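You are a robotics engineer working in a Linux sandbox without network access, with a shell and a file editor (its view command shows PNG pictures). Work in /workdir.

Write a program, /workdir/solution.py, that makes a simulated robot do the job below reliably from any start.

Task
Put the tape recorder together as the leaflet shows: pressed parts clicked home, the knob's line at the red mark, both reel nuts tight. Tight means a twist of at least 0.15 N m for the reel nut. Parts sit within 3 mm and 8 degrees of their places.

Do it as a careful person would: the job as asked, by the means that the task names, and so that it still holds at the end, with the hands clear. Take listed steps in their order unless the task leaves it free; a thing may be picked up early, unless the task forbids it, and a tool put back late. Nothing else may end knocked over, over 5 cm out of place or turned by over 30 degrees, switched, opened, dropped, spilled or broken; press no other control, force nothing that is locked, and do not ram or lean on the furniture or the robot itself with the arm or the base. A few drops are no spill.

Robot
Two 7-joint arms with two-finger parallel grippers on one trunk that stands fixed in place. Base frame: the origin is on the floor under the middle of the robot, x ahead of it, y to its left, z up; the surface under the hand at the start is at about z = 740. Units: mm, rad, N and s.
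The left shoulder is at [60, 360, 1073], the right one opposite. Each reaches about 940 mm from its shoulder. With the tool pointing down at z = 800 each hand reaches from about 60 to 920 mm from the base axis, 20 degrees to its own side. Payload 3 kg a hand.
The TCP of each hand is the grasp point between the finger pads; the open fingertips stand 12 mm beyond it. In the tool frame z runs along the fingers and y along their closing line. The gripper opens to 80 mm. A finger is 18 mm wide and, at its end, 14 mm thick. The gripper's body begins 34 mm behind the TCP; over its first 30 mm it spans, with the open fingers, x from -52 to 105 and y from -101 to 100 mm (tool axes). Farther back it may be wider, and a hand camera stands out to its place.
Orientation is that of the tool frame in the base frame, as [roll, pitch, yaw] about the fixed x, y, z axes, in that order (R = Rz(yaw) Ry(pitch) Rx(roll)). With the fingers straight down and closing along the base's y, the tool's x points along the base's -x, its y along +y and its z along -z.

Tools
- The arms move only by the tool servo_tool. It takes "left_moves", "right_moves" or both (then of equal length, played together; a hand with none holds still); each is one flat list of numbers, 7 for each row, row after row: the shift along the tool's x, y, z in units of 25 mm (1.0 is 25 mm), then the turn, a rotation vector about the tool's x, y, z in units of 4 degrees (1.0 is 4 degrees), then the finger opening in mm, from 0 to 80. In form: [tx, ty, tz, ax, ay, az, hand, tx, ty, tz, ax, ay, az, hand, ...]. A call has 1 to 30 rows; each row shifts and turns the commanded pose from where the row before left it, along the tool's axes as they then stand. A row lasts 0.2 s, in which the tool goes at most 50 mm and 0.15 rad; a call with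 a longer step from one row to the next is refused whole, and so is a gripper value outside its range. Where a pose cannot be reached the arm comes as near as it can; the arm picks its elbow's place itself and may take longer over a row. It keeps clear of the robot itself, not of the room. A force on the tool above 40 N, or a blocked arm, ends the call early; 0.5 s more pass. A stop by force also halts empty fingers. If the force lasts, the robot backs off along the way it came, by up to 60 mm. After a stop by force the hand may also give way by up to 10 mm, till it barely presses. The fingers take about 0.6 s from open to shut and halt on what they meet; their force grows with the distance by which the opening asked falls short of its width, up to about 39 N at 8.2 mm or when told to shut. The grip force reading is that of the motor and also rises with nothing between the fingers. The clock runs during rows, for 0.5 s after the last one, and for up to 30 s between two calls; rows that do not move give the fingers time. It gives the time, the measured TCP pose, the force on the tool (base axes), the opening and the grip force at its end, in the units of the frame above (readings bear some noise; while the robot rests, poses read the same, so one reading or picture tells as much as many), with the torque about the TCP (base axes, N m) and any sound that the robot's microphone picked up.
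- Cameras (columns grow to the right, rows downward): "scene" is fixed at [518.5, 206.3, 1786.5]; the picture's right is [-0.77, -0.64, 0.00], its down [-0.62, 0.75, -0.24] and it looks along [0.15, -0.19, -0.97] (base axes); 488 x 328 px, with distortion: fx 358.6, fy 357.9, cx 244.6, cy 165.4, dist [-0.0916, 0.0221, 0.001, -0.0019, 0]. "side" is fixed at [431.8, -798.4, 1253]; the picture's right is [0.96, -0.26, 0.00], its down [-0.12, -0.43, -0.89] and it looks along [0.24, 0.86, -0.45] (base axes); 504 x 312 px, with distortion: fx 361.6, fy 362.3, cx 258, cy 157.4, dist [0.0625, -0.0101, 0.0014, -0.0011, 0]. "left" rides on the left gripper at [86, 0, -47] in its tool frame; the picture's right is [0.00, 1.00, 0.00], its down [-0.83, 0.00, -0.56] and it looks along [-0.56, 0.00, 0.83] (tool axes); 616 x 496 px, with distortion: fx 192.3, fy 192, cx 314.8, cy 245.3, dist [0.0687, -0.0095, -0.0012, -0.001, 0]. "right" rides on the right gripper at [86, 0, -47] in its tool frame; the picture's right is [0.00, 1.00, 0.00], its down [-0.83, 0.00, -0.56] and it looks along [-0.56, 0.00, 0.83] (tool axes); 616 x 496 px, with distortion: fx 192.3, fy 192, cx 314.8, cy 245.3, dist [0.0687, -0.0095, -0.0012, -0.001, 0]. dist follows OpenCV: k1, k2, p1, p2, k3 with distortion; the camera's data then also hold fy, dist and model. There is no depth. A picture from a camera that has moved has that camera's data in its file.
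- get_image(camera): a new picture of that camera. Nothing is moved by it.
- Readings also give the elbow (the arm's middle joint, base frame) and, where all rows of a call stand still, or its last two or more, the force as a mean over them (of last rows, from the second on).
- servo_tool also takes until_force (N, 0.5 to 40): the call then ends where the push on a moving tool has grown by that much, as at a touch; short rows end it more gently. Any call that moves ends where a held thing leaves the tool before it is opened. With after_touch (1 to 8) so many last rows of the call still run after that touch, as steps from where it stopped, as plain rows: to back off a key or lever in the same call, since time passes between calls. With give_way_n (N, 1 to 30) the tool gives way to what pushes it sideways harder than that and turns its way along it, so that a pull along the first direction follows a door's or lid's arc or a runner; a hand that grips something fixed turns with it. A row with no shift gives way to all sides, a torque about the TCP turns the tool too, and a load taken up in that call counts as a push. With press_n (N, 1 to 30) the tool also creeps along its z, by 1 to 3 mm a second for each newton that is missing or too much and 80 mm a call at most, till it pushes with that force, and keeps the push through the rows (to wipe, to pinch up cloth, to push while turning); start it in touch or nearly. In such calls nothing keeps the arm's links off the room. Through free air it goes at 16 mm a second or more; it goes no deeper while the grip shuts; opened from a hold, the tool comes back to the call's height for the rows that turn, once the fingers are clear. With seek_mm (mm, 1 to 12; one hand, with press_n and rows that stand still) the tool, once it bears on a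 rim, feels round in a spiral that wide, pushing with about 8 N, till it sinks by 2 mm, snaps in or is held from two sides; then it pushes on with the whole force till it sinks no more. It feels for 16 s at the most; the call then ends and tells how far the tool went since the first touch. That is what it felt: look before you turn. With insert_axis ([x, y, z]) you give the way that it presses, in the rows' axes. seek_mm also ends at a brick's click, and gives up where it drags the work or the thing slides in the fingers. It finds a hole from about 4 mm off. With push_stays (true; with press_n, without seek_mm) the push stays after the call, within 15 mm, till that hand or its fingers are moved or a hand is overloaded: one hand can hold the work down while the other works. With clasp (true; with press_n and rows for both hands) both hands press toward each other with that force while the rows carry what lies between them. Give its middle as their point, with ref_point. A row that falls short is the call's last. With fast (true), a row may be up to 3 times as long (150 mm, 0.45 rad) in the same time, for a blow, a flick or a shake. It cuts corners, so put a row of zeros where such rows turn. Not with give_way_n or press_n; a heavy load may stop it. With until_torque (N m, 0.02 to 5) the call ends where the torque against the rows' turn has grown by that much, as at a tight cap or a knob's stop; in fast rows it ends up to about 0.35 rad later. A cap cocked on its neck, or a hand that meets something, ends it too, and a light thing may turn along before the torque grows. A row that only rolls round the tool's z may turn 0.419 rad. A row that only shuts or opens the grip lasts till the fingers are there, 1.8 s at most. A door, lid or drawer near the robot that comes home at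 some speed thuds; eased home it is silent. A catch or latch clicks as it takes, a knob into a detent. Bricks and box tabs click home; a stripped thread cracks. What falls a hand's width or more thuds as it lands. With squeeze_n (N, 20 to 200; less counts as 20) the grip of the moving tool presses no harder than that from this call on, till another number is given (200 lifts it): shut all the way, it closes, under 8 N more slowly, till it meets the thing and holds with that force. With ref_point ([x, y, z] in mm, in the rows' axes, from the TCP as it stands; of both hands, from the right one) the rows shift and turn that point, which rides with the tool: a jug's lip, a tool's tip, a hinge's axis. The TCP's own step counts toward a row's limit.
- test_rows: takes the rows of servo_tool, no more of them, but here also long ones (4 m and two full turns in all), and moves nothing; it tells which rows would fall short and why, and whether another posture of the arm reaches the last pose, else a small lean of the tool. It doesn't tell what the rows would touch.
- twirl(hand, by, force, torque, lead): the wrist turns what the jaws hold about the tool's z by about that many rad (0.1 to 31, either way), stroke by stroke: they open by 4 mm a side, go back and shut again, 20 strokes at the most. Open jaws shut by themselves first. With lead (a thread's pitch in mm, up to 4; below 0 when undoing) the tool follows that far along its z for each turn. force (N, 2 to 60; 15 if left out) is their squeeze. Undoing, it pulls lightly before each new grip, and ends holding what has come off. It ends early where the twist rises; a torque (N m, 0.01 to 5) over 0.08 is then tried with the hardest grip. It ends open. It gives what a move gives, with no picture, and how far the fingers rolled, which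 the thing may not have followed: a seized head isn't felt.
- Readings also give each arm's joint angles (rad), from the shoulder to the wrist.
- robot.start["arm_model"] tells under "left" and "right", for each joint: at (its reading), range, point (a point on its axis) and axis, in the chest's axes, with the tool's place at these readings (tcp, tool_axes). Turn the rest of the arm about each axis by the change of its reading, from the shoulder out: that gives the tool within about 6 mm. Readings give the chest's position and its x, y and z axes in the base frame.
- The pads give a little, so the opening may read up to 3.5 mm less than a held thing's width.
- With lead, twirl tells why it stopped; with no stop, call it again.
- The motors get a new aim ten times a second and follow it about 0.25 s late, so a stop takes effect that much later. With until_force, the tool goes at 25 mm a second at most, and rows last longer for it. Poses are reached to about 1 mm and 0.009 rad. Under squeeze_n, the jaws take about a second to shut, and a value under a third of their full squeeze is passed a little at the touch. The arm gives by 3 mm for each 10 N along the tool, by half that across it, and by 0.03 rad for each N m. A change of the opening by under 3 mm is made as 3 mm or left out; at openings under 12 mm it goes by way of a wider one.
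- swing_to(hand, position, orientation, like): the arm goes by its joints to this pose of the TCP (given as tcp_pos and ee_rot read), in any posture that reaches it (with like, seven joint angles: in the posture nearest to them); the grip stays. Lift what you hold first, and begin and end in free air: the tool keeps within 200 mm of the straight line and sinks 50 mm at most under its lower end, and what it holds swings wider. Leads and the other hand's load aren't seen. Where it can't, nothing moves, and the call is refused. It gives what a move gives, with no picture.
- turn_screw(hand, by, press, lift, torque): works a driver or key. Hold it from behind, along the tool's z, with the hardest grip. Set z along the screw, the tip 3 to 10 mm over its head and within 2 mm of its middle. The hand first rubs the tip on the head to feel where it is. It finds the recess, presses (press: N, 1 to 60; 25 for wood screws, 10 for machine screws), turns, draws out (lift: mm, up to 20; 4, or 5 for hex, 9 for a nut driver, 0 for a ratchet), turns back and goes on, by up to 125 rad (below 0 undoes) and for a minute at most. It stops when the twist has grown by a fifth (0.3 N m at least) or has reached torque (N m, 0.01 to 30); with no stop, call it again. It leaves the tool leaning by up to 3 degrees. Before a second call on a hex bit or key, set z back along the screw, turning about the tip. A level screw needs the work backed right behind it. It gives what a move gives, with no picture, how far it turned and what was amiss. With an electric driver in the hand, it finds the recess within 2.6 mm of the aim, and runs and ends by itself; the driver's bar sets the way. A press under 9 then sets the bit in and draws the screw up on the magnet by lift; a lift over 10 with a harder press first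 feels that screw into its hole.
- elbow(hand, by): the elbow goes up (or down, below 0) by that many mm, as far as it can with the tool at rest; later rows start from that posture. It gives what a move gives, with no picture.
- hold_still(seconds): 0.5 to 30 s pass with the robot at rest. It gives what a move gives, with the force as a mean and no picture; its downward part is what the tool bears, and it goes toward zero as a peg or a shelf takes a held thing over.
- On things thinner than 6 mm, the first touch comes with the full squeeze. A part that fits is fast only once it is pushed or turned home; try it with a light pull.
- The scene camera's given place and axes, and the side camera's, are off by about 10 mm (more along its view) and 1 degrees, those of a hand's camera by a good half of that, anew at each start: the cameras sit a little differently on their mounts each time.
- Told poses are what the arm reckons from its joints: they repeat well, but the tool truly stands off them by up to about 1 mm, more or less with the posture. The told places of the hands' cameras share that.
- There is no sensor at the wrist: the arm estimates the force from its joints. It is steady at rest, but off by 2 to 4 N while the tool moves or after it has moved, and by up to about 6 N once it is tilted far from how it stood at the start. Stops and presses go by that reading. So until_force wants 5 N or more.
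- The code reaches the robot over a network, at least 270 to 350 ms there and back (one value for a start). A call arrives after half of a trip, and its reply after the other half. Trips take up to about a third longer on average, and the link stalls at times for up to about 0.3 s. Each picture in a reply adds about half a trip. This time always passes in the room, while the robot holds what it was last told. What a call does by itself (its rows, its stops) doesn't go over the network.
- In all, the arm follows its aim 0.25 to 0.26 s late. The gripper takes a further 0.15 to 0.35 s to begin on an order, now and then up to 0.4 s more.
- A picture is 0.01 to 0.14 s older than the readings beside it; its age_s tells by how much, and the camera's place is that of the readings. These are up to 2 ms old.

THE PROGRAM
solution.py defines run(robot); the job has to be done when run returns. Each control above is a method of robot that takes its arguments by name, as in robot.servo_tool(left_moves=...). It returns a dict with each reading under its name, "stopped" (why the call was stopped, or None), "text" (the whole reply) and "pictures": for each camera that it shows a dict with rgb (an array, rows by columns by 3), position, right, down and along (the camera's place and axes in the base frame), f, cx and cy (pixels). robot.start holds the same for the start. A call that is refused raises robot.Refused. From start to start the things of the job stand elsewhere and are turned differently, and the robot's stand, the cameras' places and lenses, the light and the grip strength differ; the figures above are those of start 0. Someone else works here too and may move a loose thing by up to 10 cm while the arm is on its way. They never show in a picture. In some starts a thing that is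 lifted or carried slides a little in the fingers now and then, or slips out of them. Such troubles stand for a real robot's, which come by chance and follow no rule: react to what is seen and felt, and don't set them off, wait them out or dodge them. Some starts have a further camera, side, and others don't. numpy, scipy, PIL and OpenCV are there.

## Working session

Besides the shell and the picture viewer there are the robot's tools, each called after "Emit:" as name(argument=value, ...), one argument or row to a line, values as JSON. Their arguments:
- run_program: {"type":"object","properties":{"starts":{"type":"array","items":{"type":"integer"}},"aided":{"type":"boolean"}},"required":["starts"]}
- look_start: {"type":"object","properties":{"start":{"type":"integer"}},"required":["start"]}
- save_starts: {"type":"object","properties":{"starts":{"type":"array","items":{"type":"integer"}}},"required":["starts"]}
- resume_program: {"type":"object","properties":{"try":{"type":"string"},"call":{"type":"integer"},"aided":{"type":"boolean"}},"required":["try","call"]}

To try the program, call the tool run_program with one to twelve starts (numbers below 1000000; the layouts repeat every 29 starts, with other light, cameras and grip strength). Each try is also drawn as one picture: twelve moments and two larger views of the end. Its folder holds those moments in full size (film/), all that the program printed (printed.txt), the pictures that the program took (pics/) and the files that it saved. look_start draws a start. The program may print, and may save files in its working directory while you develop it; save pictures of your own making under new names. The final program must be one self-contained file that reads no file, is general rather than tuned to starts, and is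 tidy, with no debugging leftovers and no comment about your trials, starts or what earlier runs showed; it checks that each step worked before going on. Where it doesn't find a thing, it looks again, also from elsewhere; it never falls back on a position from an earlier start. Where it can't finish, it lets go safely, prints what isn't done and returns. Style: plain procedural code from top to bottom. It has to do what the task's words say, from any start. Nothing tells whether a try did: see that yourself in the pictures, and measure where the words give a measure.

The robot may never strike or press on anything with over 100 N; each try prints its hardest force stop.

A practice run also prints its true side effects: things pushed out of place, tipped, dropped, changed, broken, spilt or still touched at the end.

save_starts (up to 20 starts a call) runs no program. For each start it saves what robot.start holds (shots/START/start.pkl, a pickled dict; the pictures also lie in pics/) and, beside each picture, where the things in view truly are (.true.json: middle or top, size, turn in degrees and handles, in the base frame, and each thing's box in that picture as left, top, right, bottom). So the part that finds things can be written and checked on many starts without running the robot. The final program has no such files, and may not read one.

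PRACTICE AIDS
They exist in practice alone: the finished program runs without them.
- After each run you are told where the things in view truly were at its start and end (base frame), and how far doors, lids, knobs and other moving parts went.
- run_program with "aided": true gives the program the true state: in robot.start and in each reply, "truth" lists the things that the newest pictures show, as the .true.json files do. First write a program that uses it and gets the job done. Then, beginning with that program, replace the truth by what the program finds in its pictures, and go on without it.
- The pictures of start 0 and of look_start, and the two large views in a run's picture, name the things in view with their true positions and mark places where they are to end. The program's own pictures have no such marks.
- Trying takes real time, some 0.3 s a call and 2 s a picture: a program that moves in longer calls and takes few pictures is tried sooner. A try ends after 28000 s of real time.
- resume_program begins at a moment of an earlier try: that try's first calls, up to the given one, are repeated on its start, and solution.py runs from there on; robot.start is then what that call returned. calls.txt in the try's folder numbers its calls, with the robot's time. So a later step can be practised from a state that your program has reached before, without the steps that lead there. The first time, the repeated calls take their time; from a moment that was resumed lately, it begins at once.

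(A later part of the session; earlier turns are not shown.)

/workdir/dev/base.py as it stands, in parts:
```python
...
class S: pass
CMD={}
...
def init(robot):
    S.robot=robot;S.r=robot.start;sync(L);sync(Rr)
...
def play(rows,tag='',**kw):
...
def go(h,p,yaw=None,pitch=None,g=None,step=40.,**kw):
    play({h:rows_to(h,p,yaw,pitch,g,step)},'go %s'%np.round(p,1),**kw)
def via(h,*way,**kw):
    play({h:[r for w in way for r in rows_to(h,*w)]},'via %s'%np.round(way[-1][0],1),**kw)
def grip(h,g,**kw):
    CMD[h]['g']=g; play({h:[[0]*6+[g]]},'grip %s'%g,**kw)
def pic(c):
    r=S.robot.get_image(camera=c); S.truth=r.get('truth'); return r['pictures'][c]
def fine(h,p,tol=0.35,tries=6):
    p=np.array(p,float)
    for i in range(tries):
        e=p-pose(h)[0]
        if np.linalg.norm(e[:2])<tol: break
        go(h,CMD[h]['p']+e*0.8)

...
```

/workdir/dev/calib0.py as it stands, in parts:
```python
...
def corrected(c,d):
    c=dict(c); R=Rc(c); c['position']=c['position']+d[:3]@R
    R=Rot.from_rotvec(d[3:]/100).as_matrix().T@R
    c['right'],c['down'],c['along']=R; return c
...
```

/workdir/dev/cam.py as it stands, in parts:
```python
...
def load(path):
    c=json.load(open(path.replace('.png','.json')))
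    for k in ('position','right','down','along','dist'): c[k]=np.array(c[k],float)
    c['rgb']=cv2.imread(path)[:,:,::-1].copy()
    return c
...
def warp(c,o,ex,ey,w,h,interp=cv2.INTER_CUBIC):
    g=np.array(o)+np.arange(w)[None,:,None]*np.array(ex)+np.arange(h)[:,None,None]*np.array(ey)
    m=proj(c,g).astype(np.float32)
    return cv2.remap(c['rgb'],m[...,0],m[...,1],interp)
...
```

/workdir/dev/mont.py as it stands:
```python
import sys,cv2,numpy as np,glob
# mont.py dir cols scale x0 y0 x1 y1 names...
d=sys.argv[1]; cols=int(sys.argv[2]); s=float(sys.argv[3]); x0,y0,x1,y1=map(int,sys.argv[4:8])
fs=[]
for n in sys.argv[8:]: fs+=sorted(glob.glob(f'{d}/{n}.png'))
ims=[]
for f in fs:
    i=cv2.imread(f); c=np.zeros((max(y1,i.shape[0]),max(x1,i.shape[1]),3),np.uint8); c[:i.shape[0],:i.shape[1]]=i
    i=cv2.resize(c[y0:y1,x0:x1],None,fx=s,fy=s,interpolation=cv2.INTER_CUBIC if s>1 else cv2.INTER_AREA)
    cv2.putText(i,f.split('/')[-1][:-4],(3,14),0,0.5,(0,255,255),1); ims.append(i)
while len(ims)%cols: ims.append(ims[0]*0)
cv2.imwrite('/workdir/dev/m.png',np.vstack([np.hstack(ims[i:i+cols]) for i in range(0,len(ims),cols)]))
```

View /workdir/start0/pics/000_scene.png

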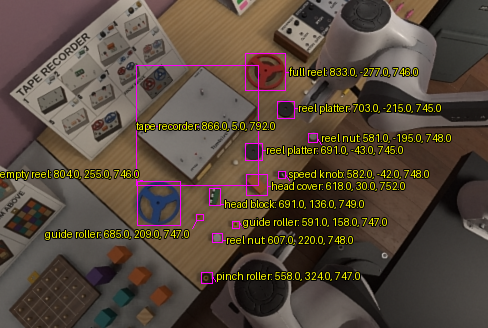

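```bash
cd /workdir && python3 -c "
import json
d=json.load(open('shots/0/pics/000_scene.true.json'))
print(d.keys())
for t in d['things']: print(t)
"; ls shots/0/pics; ls runs/008_start0/pics | grep png | tr '\n' ' '; cat runs/009_start0/calls.txt | sed -n 130,145p | cut -c1-150
```

```text
dict_keys(['time_s', 'things'])
{'name': 'tape recorder', 'centre': [866.0, 5.0, 792.0], 'size': [290.0, 220.0, 104.0], 'yaw': -90.0, 'tilt': 0, 'foot_top_z': [740.0, 844.0], 'box': [136, 65, 258, 185]}
{'name': 'reel platter', 'centre': [691.0, -43.0, 745.0], 'size': [54.0, 54.0, 10.0], 'yaw': -36.0, 'tilt': 0, 'foot_top_z': [740.0, 750.0], 'box': [245, 143, 262, 160]}
{'name': 'full reel', 'centre': [833.0, -277.0, 746.0], 'size': [126.0, 126.0, 12.0], 'yaw': -97.0, 'tilt': 0, 'foot_top_z': [740.0, 751.0], 'box': [245, 53, 285, 90]}
{'name': 'guide roller', 'centre': [685.0, 209.0, 747.0], 'size': [18.0, 17.0, 14.0], 'yaw': 65.0, 'tilt': 0, 'foot_top_z': [740.0, 754.0], 'box': [196, 214, 203, 220]}
{'name': 'reel platter', 'centre': [703.0, -215.0, 745.0], 'size': [54.0, 54.0, 10.0], 'yaw': -100.0, 'tilt': 0, 'foot_top_z': [740.0, 750.0], 'box': [277, 101, 294, 118]}
{'name': 'empty reel', 'centre': [804.0, 255.0, 746.0], 'size': [126.0, 126.0, 12.0], 'yaw': -88.0, 'tilt': 0, 'foot_top_z': [740.0, 751.0], 'box': [137, 181, 180, 225]}
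{'name': 'guide roller', 'centre': [591.0, 158.0, 747.0], 'size': [18.0, 17.0, 14.0], 'yaw': -150.0, 'tilt': 0, 'foot_top_z': [740.0, 754.0], 'box': [232, 221, 239, 228]}
{'name': 'pinch roller', 'centre': [558.0, 324.0, 747.0], 'size': [28.0, 28.0, 14.0], 'yaw': -41.0, 'tilt': 0, 'foot_top_z': [740.0, 754.0], 'box': [201, 272, 212, 283]}
{'name': 'reel nut', 'centre': [607.0, 220.0, 748.0], 'size': [26.0, 26.0, 16.0], 'yaw': 66.0, 'tilt': 0, 'foot_top_z': [740.0, 756.0], 'box': [212, 233, 222, 242]}
{'name': 'reel nut', 'centre': [581.0, -195.0, 748.0], 'size': [26.0, 26.0, 16.0], 'yaw': 108.0, 'tilt': 0, 'foot_top_z': [740.0, 756.0], 'box': [308, 133, 317, 142]}
{'name': 'roller cap', 'centre': [687.0, -301.0, 746.0], 'size': [14.0, 14.0, 12.0], 'yaw': -9.0, 'tilt': 0, 'foot_top_z': [740.0, 751.0]}
{'name': 'roller cap', 'centre': [691.0, -346.0, 746.0], 'size': [14.0, 14.0, 12.0], 'yaw': 77.0, 'tilt': 0, 'foot_top_z': [740.0, 751.0]}
{'name': 'roller cap', 'centre': [710.0, 18.0, 746.0], 'size': [14.0, 14.0, 12.0], 'yaw': 180.0, 'tilt': 0, 'foot_top_z': [740.0, 751.0]}
{'name': 'head block', 'centre': [691.0, 136.0, 749.0], 'size': [48.0, 22.0, 19.0], 'yaw': 115.0, 'tilt': 0, 'foot_top_z': [740.0, 759.0], 'box': [209, 188, 220, 205]}
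{'name': 'head cover', 'centre': [618.0, 30.0, 752.0], 'size': [55.0, 29.0, 24.0], 'yaw': -6.0, 'tilt': 0, 'foot_top_z': [740.0, 764.0], 'box': [246, 174, 267, 195]}
{'name': 'speed knob', 'centre': [582.0, -42.0, 748.0], 'size': [22.0, 22.0, 16.0], 'yaw': 68.0, 'tilt': 0, 'foot_top_z': [740.0, 756.0], 'box': [278, 171, 285, 178]}
000_left.json
000_left.png
000_left.true.json
000_right.json
000_right.png
000_right.true.json
000_scene.json
000_scene.png
000_scene.true.json
000_side.json
000_side.png
000_side.true.json
000_left.png 000_right.png 000_scene.png 000_side.png 004_left.png 006_left.png 008_left.png 014_right.png 016_right.png 026_left.png 029_left.png 031_left.png 036_right.png 039_right.png 047_left.png 049_left.png 051_left.png 056_right.png 059_right.png 069_right.png 071_right.png 074_right.png 080_left.png 082_left.png 090_right.png 092_right.png 095_right.png 100_left.png 102_left.png 109_right.png 112_right.png 114_right.png 119_left.png 121_left.png 130 224.1 s get_image
131 226.2 s servo_tool
132 226.5 s get_image
133 230.0 s servo_tool
134 230.4 s get_image
135 232.3 s servo_tool
136 232.7 s get_image
137 236.1 s servo_tool
138 236.7 s get_image
139 239.3 s servo_tool
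140 239.7 s get_image
141 246.3 s servo_tool
```

```bash
cd /workdir && python3 dev/mont.py runs/010_start0/pics 2 1 0 0 616 496 198_left 206_right 211_right 215_right
```

```text
(no output)
```

View /workdir/dev/m.png

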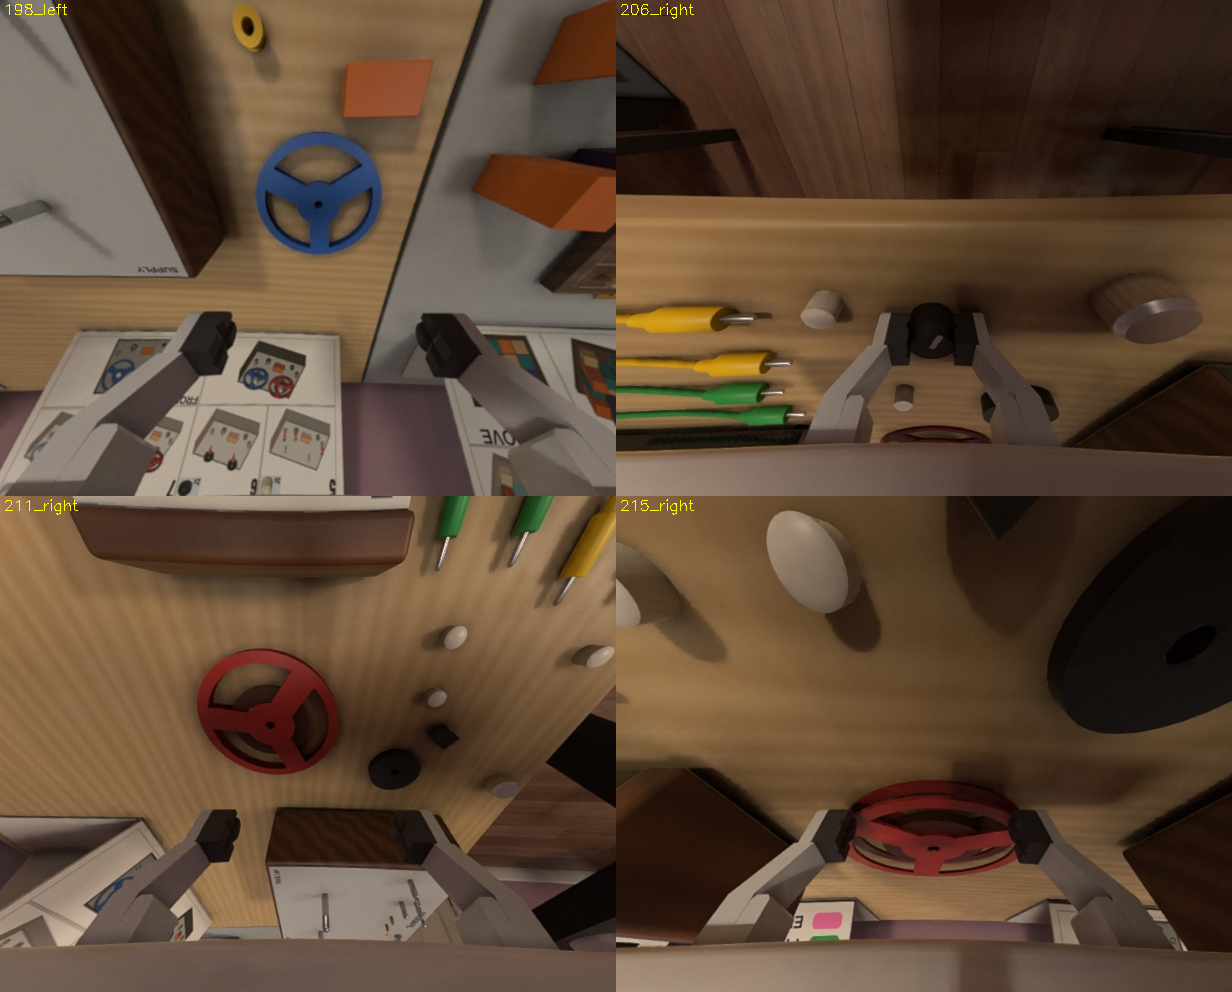

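```bash
cd /workdir && cat > dev/t1.py <<'EOF'

DK=np.array([738.4,4.2]); DA=-91.35; DZ=811.7
def site(u,v):
    a=np.radians(DA); return DK+u*np.array([np.cos(a),np.sin(a)])+v*np.array([-np.sin(a),np.cos(a)])
def truth(h,name,near):
    pic(h); ts=[t for t in S.truth if t['name']==name]
    t=min(ts,key=lambda t:np.hypot(*(np.array(t['centre'][:2])-near))); print('TRUTH',t); return np.array(t['centre'][:2]),t['yaw']
def still(h,n=3): play({h:[[0]*6+[CMD[h]['g']]]*n},'still')
def down(h,dz,f=8,step=2,**kw): go(h,CMD[h]['p']-[0,0,dz],step=step,until_force=f,**kw)
def press(h,f,n=8,**kw): play({h:[[0]*6+[CMD[h]['g']]]*n},'press %s'%f,press_n=f,**kw)
def resync(h):
    go(h,CMD[h]['p']+[0,0,.01],press_n=1) if 0 else None
def run(robot):
    init(robot)
    h=Rr
    go(h,[780,-277,900],0,0,80); xy,y=truth(h,'full reel',[833,-277])
    sp=y+90; print('spoke',sp)
    # window toward the robot
    a=sp+180; d=np.array([np.cos(np.radians(a)),np.sin(np.radians(a))])
    yaw=a-90
    for r in (30,44):
        q=xy+d*r
        via(h,([*q,800],yaw,0,0),([*q,770],)); down(h,18,6); pic(h); go(h,[*q,800])
    h=L
    go(h,[750,255,900],0,0,80); xy,y=truth(h,'empty reel',[804,255])
    sp=y+90;a=sp+180; d=np.array([np.cos(np.radians(a)),np.sin(np.radians(a))]); yaw=a-90-180
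    yaw=(yaw+180)%360-180
    q=xy+d*57
    via(h,([*q,800],yaw,0,22),([*q,770],)); down(h,16,6); pic(h); grip(h,0); go(h,[*q,790],step=10); pic(h); pic('side'); go(h,[*q,754],step=10); grip(h,22); go(h,[*q,850])
    truth(h,'empty reel',[804,255])
EOF
cat dev/base.py dev/t1.py > solution.py
```

```text
(no output)
```

Emit:
resume_program(
  try="009_start0",
  call=141,
  aided=true,
)

```text
start 0: the program ran to its end; ended at 284 s after 23 calls; force stops 0; side effects: none; picture: runs/011_start0/film.png
truly, at the start (base frame, mm): tape recorder middle [866.0, 5.0, 792.0], turned -90.0 degrees; reel platter middle [691.0, -43.0, 745.0], turned -36.0 degrees; full reel middle [833.0, -277.0, 746.0], turned -97.0 degrees; guide roller middle [685.0, 209.0, 747.0], turned 65.0 degrees; reel platter middle [703.0, -215.0, 745.0], turned -100.0 degrees; empty reel middle [804.0, 255.0, 746.0], turned -88.0 degrees; guide roller middle [591.0, 158.0, 747.0], turned -150.0 degrees; pinch roller middle [558.0, 324.0, 747.0], turned -41.0 degrees; reel nut middle [607.0, 220.0, 748.0], turned 66.0 degrees; reel nut middle [581.0, -195.0, 748.0], turned 108.0 degrees; roller cap middle [687.0, -301.0, 746.0], turned -9.0 degrees; roller cap middle [691.0, -346.0, 746.0], turned 77.0 degrees; roller cap middle [710.0, 18.0, 746.0], turned 180.0 degrees; head block middle [691.0, 136.0, 749.0], turned 115.0 degrees; head cover middle [618.0, 30.0, 752.0], turned -6.0 degrees; speed knob middle [582.0, -42.0, 748.0], turned 68.0 degrees
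truly, at the end (base frame, mm): tape recorder middle [738.0, 4.0, 792.0], turned -91.0 degrees; reel platter middle [601.0, -44.0, 745.0], turned -46.0 degrees; full reel middle [882.0, -310.0, 746.0], turned -95.0 degrees; guide roller middle [685.0, 209.0, 747.0], turned 65.0 degrees; reel platter middle [703.0, -215.0, 745.0], turned -100.0 degrees; empty reel middle [804.0, 253.0, 746.0], turned -93.0 degrees; guide roller middle [560.0, 240.0, 747.0], turned -150.0 degrees; pinch roller middle [558.0, 324.0, 747.0], turned -41.0 degrees; reel nut middle [607.0, 220.0, 748.0], turned 66.0 degrees; reel nut middle [581.0, -195.0, 748.0], turned 108.0 degrees; roller cap middle [687.0, -301.0, 746.0], turned -9.0 degrees; roller cap middle [691.0, -346.0, 746.0], turned 77.0 degrees; roller cap middle [587.0, -330.0, 746.0], turned 179.0 degrees; head block middle [651.0, 276.0, 749.0], turned 90.0 degrees; head cover middle [716.0, 301.0, 752.0], turned -90.0 degrees; speed knob middle [600.0, -280.0, 748.0], turned 68.0 degrees
go [ 780 -277  900] r t 248.4 p [780.9, -277.1, 901.1] rot [3.141, 0.0, -3.138] F [-1.8, 0.7, 2.9] T [-0.26, -0.08, 0.01] w 79.5 0.1
TRUTH {'name': 'full reel', 'centre': [833.0, -277.0, 746.0], 'size': [126.0, 126.0, 12.0], 'yaw': -97.0, 'tilt': 0, 'foot_top_z': [740.0, 751.0]}
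spoke -7.0
via [ 803.2 -273.3  770. ] r t 252.2 p [804.4, -274.1, 771.0] rot [-3.136, 0.0, -1.693] F [-0.8, -1.0, 2.4] T [0.04, 0.13, -0.07] w 0.0 22.0
go [ 803.2 -273.3  752. ] r t 254.9 p [804.5, -274.5, 752.9] rot [-3.136, 0.0, -1.695] F [-1.0, 0.0, 1.6] T [-0.01, 0.22, 0.13] w 0.0 22.0
go [ 803.2 -273.3  800. ] r t 256.8 p [803.6, -273.6, 800.4] rot [-3.136, 0.0, -1.693] F [0.7, 0.8, 1.6] T [-0.14, 0.21, -0.07] w 0.0 22.3
via [ 789.3 -271.6  770. ] r t 258.0 p [789.7, -271.8, 771.1] rot [-3.135, 0.0, -1.695] F [-0.8, 0.0, 1.6] T [0.01, 0.05, 0.08] w 0.0 22.1
go [ 789.3 -271.6  752. ] r t 260.7 p [790.0, -271.9, 752.7] rot [-3.136, 0.0, -1.695] F [-0.6, 1.3, 1.9] T [-0.13, 0.14, 0.14] w 0.0 22.0
go [ 789.3 -271.6  800. ] r t 262.5 p [789.9, -272.3, 800.6] rot [-3.136, 0.0, -1.695] F [0.6, 0.4, 0.9] T [-0.07, 0.25, 0.1] w 0.0 21.8
go [750 255 900] l t 265.7 p [749.0, 257.6, 899.6] rot [3.136, -0.002, 3.141] F [1.5, 0.0, 0.9] T [-0.17, -0.14, 0.06] w 79.8 0.0
TRUTH {'name': 'empty reel', 'centre': [804.0, 255.0, 746.0], 'size': [126.0, 126.0, 12.0], 'yaw': -88.0, 'tilt': 0, 'foot_top_z': [740.0, 751.0]}
via [747. 253. 770.] l t 270.4 p [746.0, 255.9, 770.6] rot [-3.142, 0.0, 1.608] F [0.4, -0.4, 0.7] T [0.12, -0.08, 0.12] w 21.6 0.1
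go [747. 253. 754.] l t 272.9 p [745.8, 255.4, 753.9] rot [-3.142, 0.0, 1.608] F [0.3, -1.1, 0.0] T [-0.02, -0.14, 0.03] w 21.6 0.0
grip 0 l t 274.9 p [745.9, 255.4, 754.1] rot [-3.142, 0.0, 1.608] F [0.3, -1.1, 0.1] T [-0.04, -0.13, 0.01] w 7.6 39.0
go [747. 253. 790.] l t 276.7 p [745.5, 254.9, 789.6] rot [-3.14, 0.0, 1.608] F [0.3, -0.8, 0.3] T [-0.03, -0.17, -0.1] w 7.6 38.8
go [747. 253. 754.] l t 279.4 p [745.9, 255.0, 754.3] rot [-3.142, 0.0, 1.608] F [0.1, -2.1, 1.5] T [0.36, -0.38, 0.07] w 7.0 39.1
grip 22 l t 281.3 p [745.8, 255.0, 754.3] rot [-3.142, 0.0, 1.608] F [0.3, -2.1, 0.5] T [0.38, -0.4, 0.07] w 21.8 0.1
go [747. 253. 850.] l t 283.6 p [746.4, 254.5, 850.1] rot [-3.142, 0.0, 1.608] F [0.4, -0.8, 0.0] T [0.04, -0.28, -0.17] w 21.8 0.0
TRUTH {'name': 'empty reel', 'centre': [804.0, 253.0, 746.0], 'size': [126.0, 126.0, 12.0], 'yaw': -93.0, 'tilt': 0, 'foot_top_z': [740.0, 751.0]}
```

```bash
cd /workdir && ls runs/011_start0/pics | grep png; python3 dev/mont.py runs/011_start0/pics 2 1 0 130 616 450 "15[5-9]_left" "16*_left" "*_side"
```

```text
176_right.png
180_right.png
184_right.png
187_left.png
191_left.png
194_left.png
195_side.png
199_left.png
```

View /workdir/dev/m.png

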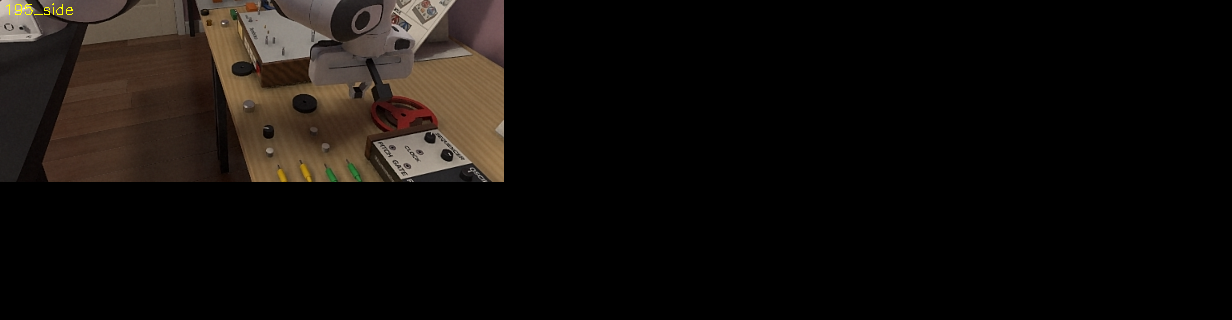

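```bash
cd /workdir && python3 dev/mont.py runs/011_start0/pics 2 1 0 130 616 450 191_left 194_left 199_left 180_right
```

```text
(no output)
```

View /workdir/dev/m.png

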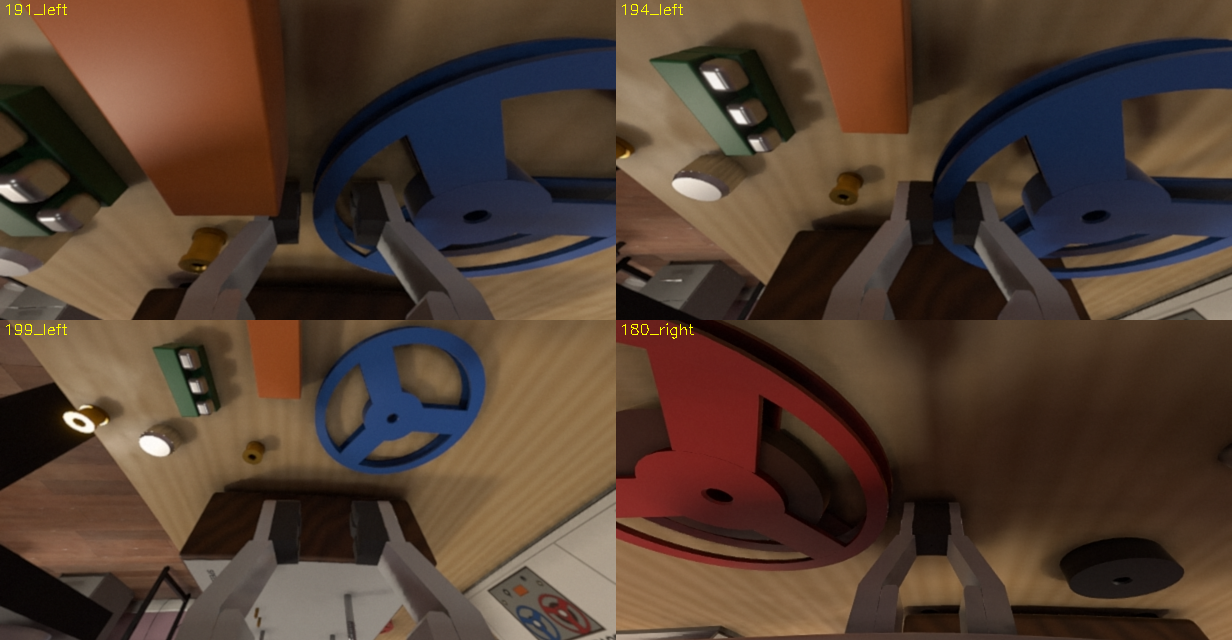

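```bash
cd /workdir/dev && cat > r1.py <<'EOF'
from calib0 import *
cal=np.load('cal009.npz')
def cam(f):
    h='left' if 'left' in f else 'right'
    return corrected(load(f),cal[h][:6])
if __name__=='__main__':
    ims=[]
    for f,c0,z in (('../runs/011_start0/pics/187_left.png',(804,255),751.5),('../runs/010_start0/pics/211_right.png',(833,-277),751.5),('../runs/011_start0/pics/199_left.png',(804,253),751.5),('../runs/011_start0/pics/184_right.png',(882,-310),751.5)):
        c=cam(f); s=0.25
        im=warp(c,[c0[0]+75,c0[1]+75,z],[0,-s,0],[-s,0,0],600,600).copy()
        im=(255*(im/255.)**0.6).astype(np.uint8)
        for r in range(10,71,10): 
            for a in range(0,360,6): cv2.circle(im,(int(300+r/s*np.cos(np.radians(a))),int(300+r/s*np.sin(np.radians(a)))),1,(0,255,0),-1)
        ims.append(im[:,:,::-1])
    cv2.imwrite('m.png',np.vstack([np.hstack(ims[:2]),np.hstack(ims[2:])]))
EOF
python3 r1.py
```

```text
(no output)
```

View /workdir/dev/m.png

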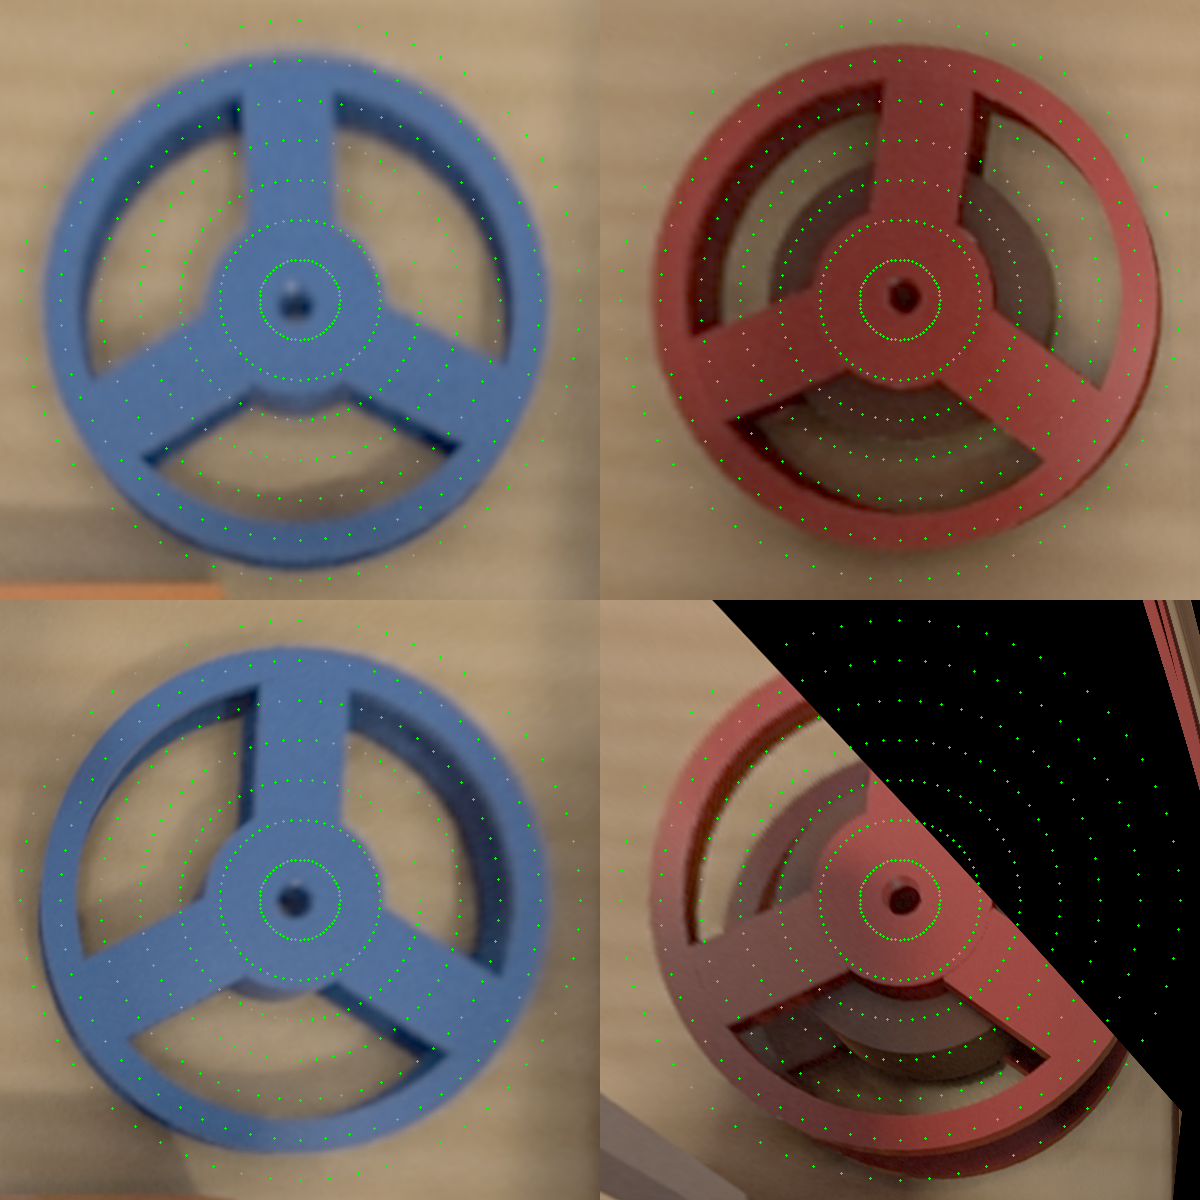

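```bash
cd /workdir && cat > dev/t0.py <<'EOF'

DK=np.array([738.4,4.2]); DA=-91.35; DZ=811.7
def site(u,v):
    a=np.radians(DA); return DK+u*np.array([np.cos(a),np.sin(a)])+v*np.array([-np.sin(a),np.cos(a)])
def truth(h,name,near):
    pic(h); ts=[t for t in S.truth if t['name']==name]
    if not ts: pic('scene'); ts=[t for t in S.truth if t['name']==name]
    t=min(ts,key=lambda t:np.hypot(*(np.array(t['centre'][:2])-near))); print('TRUTH',t['name'],t['centre'],t['yaw'],t['tilt']); return np.array(t['centre'][:2]),t['yaw']
def still(h,n=3): play({h:[[0]*6+[CMD[h]['g']]]*n},'still')
def down(h,dz,f=8,step=2,**kw): go(h,CMD[h]['p']-[0,0,dz],step=step,until_force=f,**kw)
def press(h,f,n=8,**kw): play({h:[[0]*6+[CMD[h]['g']]]*n},'press %s'%f,press_n=f,**kw)
def wrap(a,c=0,m=360): return c+(a-c+m/2)%m-m/2
def fetch(h,name,xy,w,yawfn=lambda y:0,twice=False,z=753.7):
    xy=np.array(xy,float); yaw=0
    via(h,([*CMD[h]['p'][:2],max(890,CMD[h]['p'][2])],),([*xy,890],0,0,min(80,w+14)))
    for k in range(4):
        q,y=truth(h,name,xy); 
        if k and np.hypot(*(q-xy))<2: break
        xy=q; yaw=yawfn(y); via(h,([*xy,850],yaw+(twice or 0)),([*xy,782],))
    go(h,[*xy,z],step=10); fine(h,[*xy,z],0.4); grip(h,0)
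    if twice:
        grip(h,min(80,w+10)); via(h,([*xy,z+22],),([*xy,z+22],yaw),([*xy,z],None,None,None,8)); fine(h,[*xy,z],0.4); grip(h,0)
    return y
def bring(h,uv,yaw,z,up=865):
    q=site(*uv); via(h,([*CMD[h]['p'][:2],up],None,None,None,25),([*q,up],yaw),([*q,z],None,None,None,8)); fine(h,[*q,z],0.3); pic(h)
def leave(h,w,name):
    grip(h,min(80,w+10)); go(h,CMD[h]['p']+[0,0,45],step=15); truth(h,name,CMD[h]['p'][:2])
EOF
cat > dev/t1.py <<'EOF'
def run(robot):
    init(robot)
    go(Rr,[620,-300,950]); h=L
    y=fetch(h,'head block',(651,276),48,lambda y:wrap(y-90,0,180))
    bring(h,(-12,-55),CMD[h]['yaw']+wrap(DA-y,0),838)
    down(h,14,6,1); still(h); press(h,10); press(h,20); press(h,30); leave(h,48,'head block')
    y=fetch(h,'head cover',(716,301),55,lambda y:wrap(y-90,0,180))
    bring(h,(-12,-55),DA+90,850)
    down(h,26,6,1); still(h); press(h,10); press(h,20); press(h,30); leave(h,55,'head cover')
    go(L,[620,300,950]); h=Rr
    y=fetch(h,'speed knob',(600,-280),22,lambda y:wrap(y+90+(0),45,180)-0,twice=False)
    print('yaw',CMD[h]['yaw'],y)
    bring(h,(-78,-84),CMD[h]['yaw']+wrap(DA-y,90),842)
    down(h,18,6,1); still(h); press(h,10); press(h,20); press(h,30); leave(h,22,'speed knob')
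EOF
cat dev/base.py dev/t0.py dev/t1.py > solution.py
```

```text
(no output)
```

Emit:
resume_program(
  try="009_start0",
  call=141,
  aided=true,
)

```text
start 0: the program ran to its end; ended at 399 s after 87 calls; force stops 1, the hardest at 43 N; side effects: none; picture: runs/012_start0/film.png
truly, at the start (base frame, mm): tape recorder middle [866.0, 5.0, 792.0], turned -90.0 degrees; reel platter middle [691.0, -43.0, 745.0], turned -36.0 degrees; full reel middle [833.0, -277.0, 746.0], turned -97.0 degrees; guide roller middle [685.0, 209.0, 747.0], turned 65.0 degrees; reel platter middle [703.0, -215.0, 745.0], turned -100.0 degrees; empty reel middle [804.0, 255.0, 746.0], turned -88.0 degrees; guide roller middle [591.0, 158.0, 747.0], turned -150.0 degrees; pinch roller middle [558.0, 324.0, 747.0], turned -41.0 degrees; reel nut middle [607.0, 220.0, 748.0], turned 66.0 degrees; reel nut middle [581.0, -195.0, 748.0], turned 108.0 degrees; roller cap middle [687.0, -301.0, 746.0], turned -9.0 degrees; roller cap middle [691.0, -346.0, 746.0], turned 77.0 degrees; roller cap middle [710.0, 18.0, 746.0], turned 180.0 degrees; head block middle [691.0, 136.0, 749.0], turned 115.0 degrees; head cover middle [618.0, 30.0, 752.0], turned -6.0 degrees; speed knob middle [582.0, -42.0, 748.0], turned 68.0 degrees
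truly, at the end (base frame, mm): tape recorder middle [712.0, 38.0, 794.0], turned -105.0 degrees; reel platter middle [568.0, 16.0, 745.0], turned -61.0 degrees; full reel middle [833.0, -277.0, 746.0], turned -97.0 degrees; reel platter middle [703.0, -215.0, 745.0], turned -100.0 degrees; empty reel middle [804.0, 255.0, 746.0], turned -88.0 degrees; guide roller middle [560.0, 240.0, 747.0], turned -150.0 degrees; pinch roller middle [558.0, 324.0, 747.0], turned -41.0 degrees; reel nut middle [607.0, 220.0, 748.0], turned 66.0 degrees; reel nut middle [581.0, -195.0, 748.0], turned 108.0 degrees; roller cap middle [687.0, -301.0, 746.0], turned -9.0 degrees; roller cap middle [691.0, -346.0, 746.0], turned 77.0 degrees; roller cap middle [587.0, -330.0, 746.0], turned 179.0 degrees; head block middle [687.0, 59.0, 826.0], turned -102.0 degrees; head cover middle [711.0, 302.0, 752.0], turned -78.0 degrees; speed knob middle [658.0, 88.0, 828.0], turned -76.0 degrees; tall block middle [617.0, 432.0, 780.0], turned -92.0 degrees
58] F [0.6, -1.4, 2.5] T [0.03, 0.27, 0.1] w 36.4 0.1
go [ 599.2 -279.8  753.1] r t 363.9 p [600.4, -280.2, 754.1] rot [-3.14, 0.0, 2.758] F [0.5, -1.3, 2.5] T [0.02, 0.26, 0.11] w 36.4 0.0
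go [ 598.9 -279.7  752.8] r t 365.1 p [598.9, -279.9, 753.2] rot [-3.14, 0.0, 2.759] F [0.3, -0.1, 2.1] T [0.0, 0.28, 0.17] w 36.4 0.2
go [ 599.8 -279.8  753.2] r t 366.1 p [600.6, -279.9, 754.5] rot [-3.14, 0.0, 2.758] F [0.9, -0.8, 2.6] T [-0.08, 0.32, 0.06] w 36.4 0.0
go [ 599.3 -279.8  752.6] r t 367.2 p [600.3, -280.2, 753.2] rot [-3.14, 0.0, 2.759] F [0.9, -0.1, 1.6] T [-0.07, 0.28, 0.18] w 36.4 0.0
grip 0 r t 368.9 p [600.2, -280.2, 753.2] rot [-3.14, 0.0, 2.758] F [0.8, -0.1, 1.6] T [-0.07, 0.27, 0.19] w 21.0 39.5
yaw -22.0 68.0
via [656.3  84.2 842. ] r t 377.6 p [656.6, 84.4, 843.1] rot [3.14, 0.002, -0.025] F [0.0, -0.2, 2.2] T [-0.13, -0.02, 0.11] w 20.7 38.9
go [656.   84.  841.1] r t 378.8 p [656.6, 84.3, 842.0] rot [3.14, 0.002, -0.025] F [0.9, -0.9, 2.4] T [0.03, 0.22, 0.03] w 20.7 38.8
go [655.7  83.8 841.1] r t 379.8 p [656.0, 83.7, 841.1] rot [3.14, 0.002, -0.025] F [-0.2, -1.1, 0.5] T [-0.01, 0.15, 0.03] w 20.7 38.7
go [655.9  84.2 841.8] r t 380.9 p [656.6, 84.5, 842.6] rot [3.14, 0.002, -0.025] F [-1.2, 0.4, 2.0] T [-0.13, 0.07, 0.12] w 20.7 38.7
go [655.7  83.9 841.4] r t 382.0 p [656.1, 84.0, 842.4] rot [3.14, 0.002, -0.025] F [-0.5, 0.3, 1.9] T [-0.14, 0.14, -0.02] w 20.7 38.8
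go [655.7  83.9 823.4] r t 385.4 p [656.4, 84.3, 836.8] rot [3.14, 0.002, -0.025] F [-0.7, 2.2, 2.2] T [-0.29, 0.05, 0.15] w 20.7 38.4 stopped in row 10 (right hand): the force on the tool changed by as much as was asked; the commanded pose now lies on the row's line, as far along as the tool got
still r t 386.9 p [656.4, 84.3, 836.8] rot [3.14, 0.002, -0.025] F [-0.8, 2.2, 2.3] T [-0.29, 0.05, 0.15] w 20.7 39.5
press 10 r t 389.5 p [656.5, 84.4, 836.7] rot [3.14, -0.003, -0.024] F [-1.1, 2.0, 10.7] T [-0.32, -0.02, 0.14] w 20.7 38.7
press 20 r t 392.0 p [655.3, 85.8, 832.1] rot [3.14, -0.007, -0.024] F [-4.7, -0.5, 19.1] T [-0.19, 0.2, 0.01] w 20.7 38.8
press 30 r t 394.5 p [655.4, 85.9, 832.0] rot [3.141, -0.007, -0.026] F [-8.6, -3.9, 30.0] T [-0.24, 0.3, -0.02] w 20.7 39.3
grip 32 r t 397.0 p [656.3, 86.1, 832.3] rot [3.14, -0.007, -0.026] F [2.2, -1.2, 1.7] T [0.03, 0.36, 0.06] w 31.6 0.0
go [655.4  85.9 877. ] r t 398.4 p [656.4, 83.5, 861.1] rot [3.14, -0.007, -0.026] F [-0.5, -0.5, 0.9] T [0.04, 0.15, 0.04] w 31.6 0.0
TRUTH speed knob [658.0, 88.0, 828.0] -76.0 23
```

```bash
cd /workdir && cut -c1-290 runs/012_start0/printed.txt | head -62
```

```text
go [ 620 -300  950] r t 247.8 p [619.9, -299.7, 949.3] rot [3.138, -0.007, -3.138] F [0.7, -0.3, 2.5] T [0.06, 0.31, 0.11] w 79.5 0.1
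via [651. 276. 890.] l t 250.6 p [650.5, 277.7, 890.3] rot [3.142, -0.004, 3.141] F [1.0, -1.3, 0.2] T [0.15, -0.14, -0.02] w 61.9 0.2
TRUTH head block [651.0, 276.0, 749.0] 90.0 0
via [651. 276. 782.] l t 252.7 p [650.2, 278.2, 782.1] rot [3.138, -0.002, 3.141] F [1.1, -1.0, 1.7] T [0.12, -0.23, -0.04] w 61.9 0.1
TRUTH head block [601.0, 309.0, 749.0] 79.0 0
via [601. 309. 782.] l t 255.3 p [600.8, 311.3, 783.0] rot [3.138, -0.007, 2.951] F [0.8, -0.7, 0.2] T [0.07, -0.16, -0.04] w 61.9 0.1
TRUTH head block [601.0, 309.0, 749.0] 79.0 0
go [601.  309.  753.7] l t 257.4 p [600.4, 311.4, 754.4] rot [3.138, -0.007, 2.951] F [0.4, -1.3, 0.1] T [0.38, -0.25, -0.14] w 61.9 0.1
go [601.5 307.1 753.1] l t 258.5 p [601.0, 309.6, 753.7] rot [3.138, -0.005, 2.951] F [0.6, -0.7, -0.2] T [0.2, -0.26, 0.07] w 61.9 0.1
go [601.5 306.6 753.1] l t 259.6 p [600.6, 308.5, 754.0] rot [3.138, -0.005, 2.951] F [0.8, 0.2, -0.3] T [-0.01, -0.23, 0.16] w 61.9 0.1
go [601.8 307.  752.9] l t 261.4 p [601.7, 308.6, 752.8] rot [3.138, -0.007, 2.951] F [-0.2, 0.7, -0.2] T [0.03, -0.26, 0.29] w 61.9 0.0
go [601.2 307.3 753.6] l t 262.5 p [600.7, 309.3, 753.6] rot [3.138, -0.005, 2.951] F [0.2, -0.5, -0.5] T [0.05, -0.19, 0.18] w 61.9 0.1
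go [601.5 307.1 753.7] l t 263.7 p [600.7, 309.3, 753.6] rot [3.138, -0.007, 2.951] F [0.1, -0.5, -0.4] T [0.05, -0.19, 0.15] w 61.9 0.3
go [601.7 306.8 753.8] l t 264.8 p [601.9, 308.5, 754.0] rot [3.138, -0.005, 2.952] F [0.3, 0.1, -0.1] T [-0.05, 0.0, 0.07] w 61.9 0.0
grip 0 l t 266.8 p [601.8, 308.6, 753.9] rot [3.138, -0.007, 2.951] F [0.3, 0.1, 0.0] T [-0.05, 0.01, 0.04] w 47.3 38.9
via [683.7  17.5 838. ] l t 275.0 p [683.4, 18.8, 836.3] rot [3.14, 0.0, -0.019] F [1.6, -0.5, 0.3] T [0.07, -0.09, 0.11] w 47.3 39.0
go [683.9  16.4 839.4] l t 276.1 p [683.9, 17.9, 838.3] rot [3.14, 0.0, -0.019] F [1.4, -0.2, -0.7] T [-0.09, -0.1, -0.04] w 47.3 38.9
go [683.8  16.1 839.1] l t 277.1 p [683.9, 17.9, 838.2] rot [3.14, 0.0, -0.019] F [1.4, -0.2, -0.7] T [-0.08, -0.09, -0.03] w 47.3 38.7
go [683.6  15.8 839. ] l t 278.2 p [683.2, 17.2, 838.0] rot [3.14, 0.0, -0.019] F [1.6, -0.4, -1.1] T [0.01, -0.2, 0.03] w 47.3 38.5
go [684.  16. 839.] l t 279.4 p [684.0, 18.0, 837.8] rot [3.14, 0.0, -0.019] F [1.4, -0.6, -0.8] T [0.06, -0.35, -0.05] w 47.3 39.0
go [683.8  15.6 839.1] l t 280.5 p [683.0, 17.4, 837.9] rot [3.14, 0.0, -0.019] F [1.3, -1.0, -0.8] T [0.06, -0.25, -0.13] w 47.3 38.8
go [684.3  15.7 839.2] l t 281.6 p [684.4, 17.2, 837.5] rot [3.14, 0.0, -0.019] F [-0.4, -0.9, -0.6] T [0.07, -0.32, -0.06] w 47.3 38.6
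go [684.3  15.7 825.2] l t 284.5 p [684.7, 17.2, 833.9] rot [3.14, 0.0, -0.019] F [0.3, 0.0, 1.2] T [-0.1, -0.3, -0.07] w 47.3 38.8 stopped in row 8 (left hand): the force on the tool changed by as much as was asked; the commanded pose now lies on the row's line, as far along as the tool g
still l t 286.0 p [684.7, 17.2, 833.9] rot [3.14, 0.0, -0.019] F [0.2, 0.0, 0.9] T [-0.11, -0.3, -0.03] w 47.3 38.4
press 10 l t 288.5 p [684.8, 17.1, 833.9] rot [3.14, -0.003, -0.019] F [-0.8, 0.5, 9.7] T [-0.08, -0.32, -0.02] w 47.3 38.8
press 20 l t 290.9 p [684.9, 17.1, 833.9] rot [3.14, -0.003, -0.021] F [-4.6, 3.6, 19.1] T [-0.24, -0.23, -0.1] w 47.3 38.6
press 30 l t 293.4 p [685.0, 17.0, 833.9] rot [3.14, -0.003, -0.021] F [-8.8, 6.6, 30.4] T [-0.16, -0.17, -0.11] w 47.3 39.3
grip 58 l t 296.1 p [685.5, 16.3, 833.8] rot [3.14, -0.003, -0.021] F [-0.2, -1.0, 0.9] T [0.07, -0.53, 0.05] w 58.5 0.0
go [685.   17.  878.9] l t 297.5 p [684.0, 17.3, 862.7] rot [-3.136, 0.002, -0.021] F [0.4, -1.3, 0.4] T [0.16, -0.23, -0.12] w 58.5 0.0
TRUTH head block [707.0, 16.0, 823.0] -91.0 90
via [716. 301. 890.] l t 304.0 p [715.4, 300.6, 876.2] rot [3.14, -0.004, -3.14] F [0.8, -1.7, 0.9] T [0.37, -0.1, 0.09] w 69.4 0.3
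TRUTH head cover [716.0, 301.0, 752.0] -90.0 0
via [716. 301. 782.] l t 306.0 p [715.3, 301.7, 768.4] rot [3.138, -0.004, 3.14] F [0.3, -1.6, 2.3] T [0.02, -0.2, -0.03] w 69.4 0.1
TRUTH head cover [716.0, 301.0, 752.0] -90.0 0
go [716.  301.  753.7] l t 308.1 p [715.4, 300.4, 752.4] rot [3.14, 0.0, 3.136] F [-9.2, 2.2, 24.3] T [-0.61, 0.12, -0.24] w 68.9 0.1
go [716.5 301.5 754.7] l t 309.2 p [716.6, 301.1, 752.3] rot [-3.142, 0.0, 3.136] F [-9.4, 1.3, 26.7] T [-0.71, -0.09, -0.12] w 68.9 0.0
go [716.  301.4 755.9] l t 310.2 p [717.3, 301.2, 752.1] rot [-3.142, 0.0, 3.138] F [-3.7, -0.2, 21.6] T [0.0, 0.01, 0.13] w 69.2 0.0
go [715.  301.2 757.1] l t 311.3 p [717.3, 301.2, 752.1] rot [-3.142, 0.002, 3.138] F [0.2, 0.6, 17.5] T [0.02, -0.02, 0.1] w 69.2 0.1
go [713.9 301.1 758.4] l t 312.4 p [717.2, 301.2, 752.2] rot [3.142, 0.005, 3.138] F [5.6, 0.1, 14.3] T [0.02, -0.12, 0.11] w 69.2 0.1
go [713.  300.9 759.6] l t 313.4 p [716.7, 301.3, 752.3] rot [3.142, 0.005, 3.14] F [6.3, 0.5, 12.1] T [0.11, -0.18, 0.2] w 69.2 0.0
go [712.4 300.7 760.7] l t 314.6 p [715.6, 300.9, 752.3] rot [-3.142, 0.005, -3.141] F [6.6, -0.1, 10.1] T [0.21, 0.05, 0.34] w 69.2 0.0
grip 0 l t 316.7 p [713.9, 300.7, 752.3] rot [-3.142, 0.0, 3.136] F [1.1, -1.1, 10.7] T [-0.04, -0.02, -0.01] w 54.9 38.9
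via [683.7  17.5 850. ] l t 318.7 p [707.4, 260.5, 851.6] rot [3.135, -0.003, 3.135] F [0.6, -0.9, 1.5] T [0.12, -0.04, 0.03] w 44.8 0.1 stopped in row 7 (left hand): the held thing left the tool; the commanded pose is now the measured one
go [688.4  66.1 850.3] l t 321.4 p [688.9, 67.5, 850.3] rot [3.136, -0.003, 3.138] F [0.9, -0.8, 0.9] T [0.13, -0.22, 0.14] w 0.0 29.1
go [684.3  26.1 850.1] l t 322.7 p [685.2, 28.9, 849.6] rot [3.135, -0.005, 3.138] F [0.6, -0.6, 0.1] T [0.03, -0.17, -0.02] w 0.0 29.1
go [683.1  17.  850.4] l t 324.5 p [683.8, 17.0, 850.3] rot [3.136, -0.003, 3.138] F [0.1, -0.7, -0.3] T [0.2, -0.21, 0.22] w 0.0 28.3
go [683.   17.4 850.2] l t 325.8 p [683.8, 17.1, 850.3] rot [3.136, -0.003, 3.138] F [0.1, -0.7, -0.2] T [0.22, -0.22, 0.21] w 0.0 29.4
go [682.9  17.7 849.9] l t 326.8 p [683.3, 17.4, 850.0] rot [3.136, -0.005, 3.138] F [0.1, -0.7, 0.3] T [0.23, -0.24, 0.13] w 0.0 28.9
go [683.2  17.7 849.9] l t 327.9 p [683.2, 17.8, 850.2] rot [3.136, -0.003, 3.138] F [0.3, -0.7, 0.3] T [0.22, -0.2, 0.1] w 0.0 29.2
go [683.2  17.7 823.9] l t 334.4 p [683.7, 17.8, 824.4] rot [3.136, -0.003, 3.138] F [0.4, -1.5, 0.9] T [0.12, -0.41, 0.01] w 0.0 29.0
still l t 335.9 p [683.6, 17.8, 824.4] rot [3.136, -0.003, 3.138] F [0.6, -1.8, 1.0] T [0.13, -0.41, 0.02] w 0.0 29.1
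press 10 l t 338.4 p [683.6, 17.8, 824.3] rot [3.138, 0.0, 3.138] F [-4.0, 0.9, 10.1] T [0.1, -0.41, 0.0] w 0.0 29.2
press 20 l t 340.8 p [683.6, 17.8, 824.3] rot [3.14, 0.0, 3.138] F [-9.0, 4.1, 21.1] T [0.12, -0.31, -0.02] w 0.0 28.7
press 30 l t 343.3 p [683.6, 17.8, 824.3] rot [3.14, 0.0, 3.138] F [-12.1, 6.1, 28.6] T [0.14, -0.23, -0.02] w 0.0 29.2
grip 65 l t 350.1 p [684.1, 17.3, 824.4] rot [-3.142, 0.0, 3.137] F [1.1, -0.5, 0.8] T [-0.19, -0.18, -0.05] w 0.0 0.2
go [683.6  17.8 869.3] l t 351.8 p [680.3, 21.2, 828.0] rot [3.14, -0.018, 3.131] F [1.2, -0.2, -2.4] T [0.3, -0.19, -0.09] w 0.0 0.2 stopped in row 3 (left hand): the force on the tool passed its limit at 43 N (the readings are from after the stop); the commanded pose is now the measured 
TRUTH head cover [711.0, 302.0, 752.0] -78.0 0
go [620 300 950] l t 354.9 p [618.9, 299.1, 951.9] rot [3.136, -0.014, 3.136] F [0.7, -1.7, -0.4] T [-0.02, -0.34, 0.03] w 65.0 0.1
via [ 600. -280.  890.] r t 357.0 p [600.9, -279.6, 890.4] rot [-3.142, 0.004, -3.14] F [-0.4, 0.7, 1.2] T [-0.17, 0.02, 0.07] w 36.4 0.0
TRUTH speed knob [600.0, -280.0, 748.0] 68.0 0
via [ 600. -280.  782.] r t 359.6 p [600.6, -280.1, 781.7] rot [-3.14, 0.0, 2.758] F [-0.4, -0.1, 0.2] T [-0.14, -0.02, -0.01] w 36.4 0.1
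TRUTH speed knob [600.0, -280.0, 748.0] 68.0 0
```

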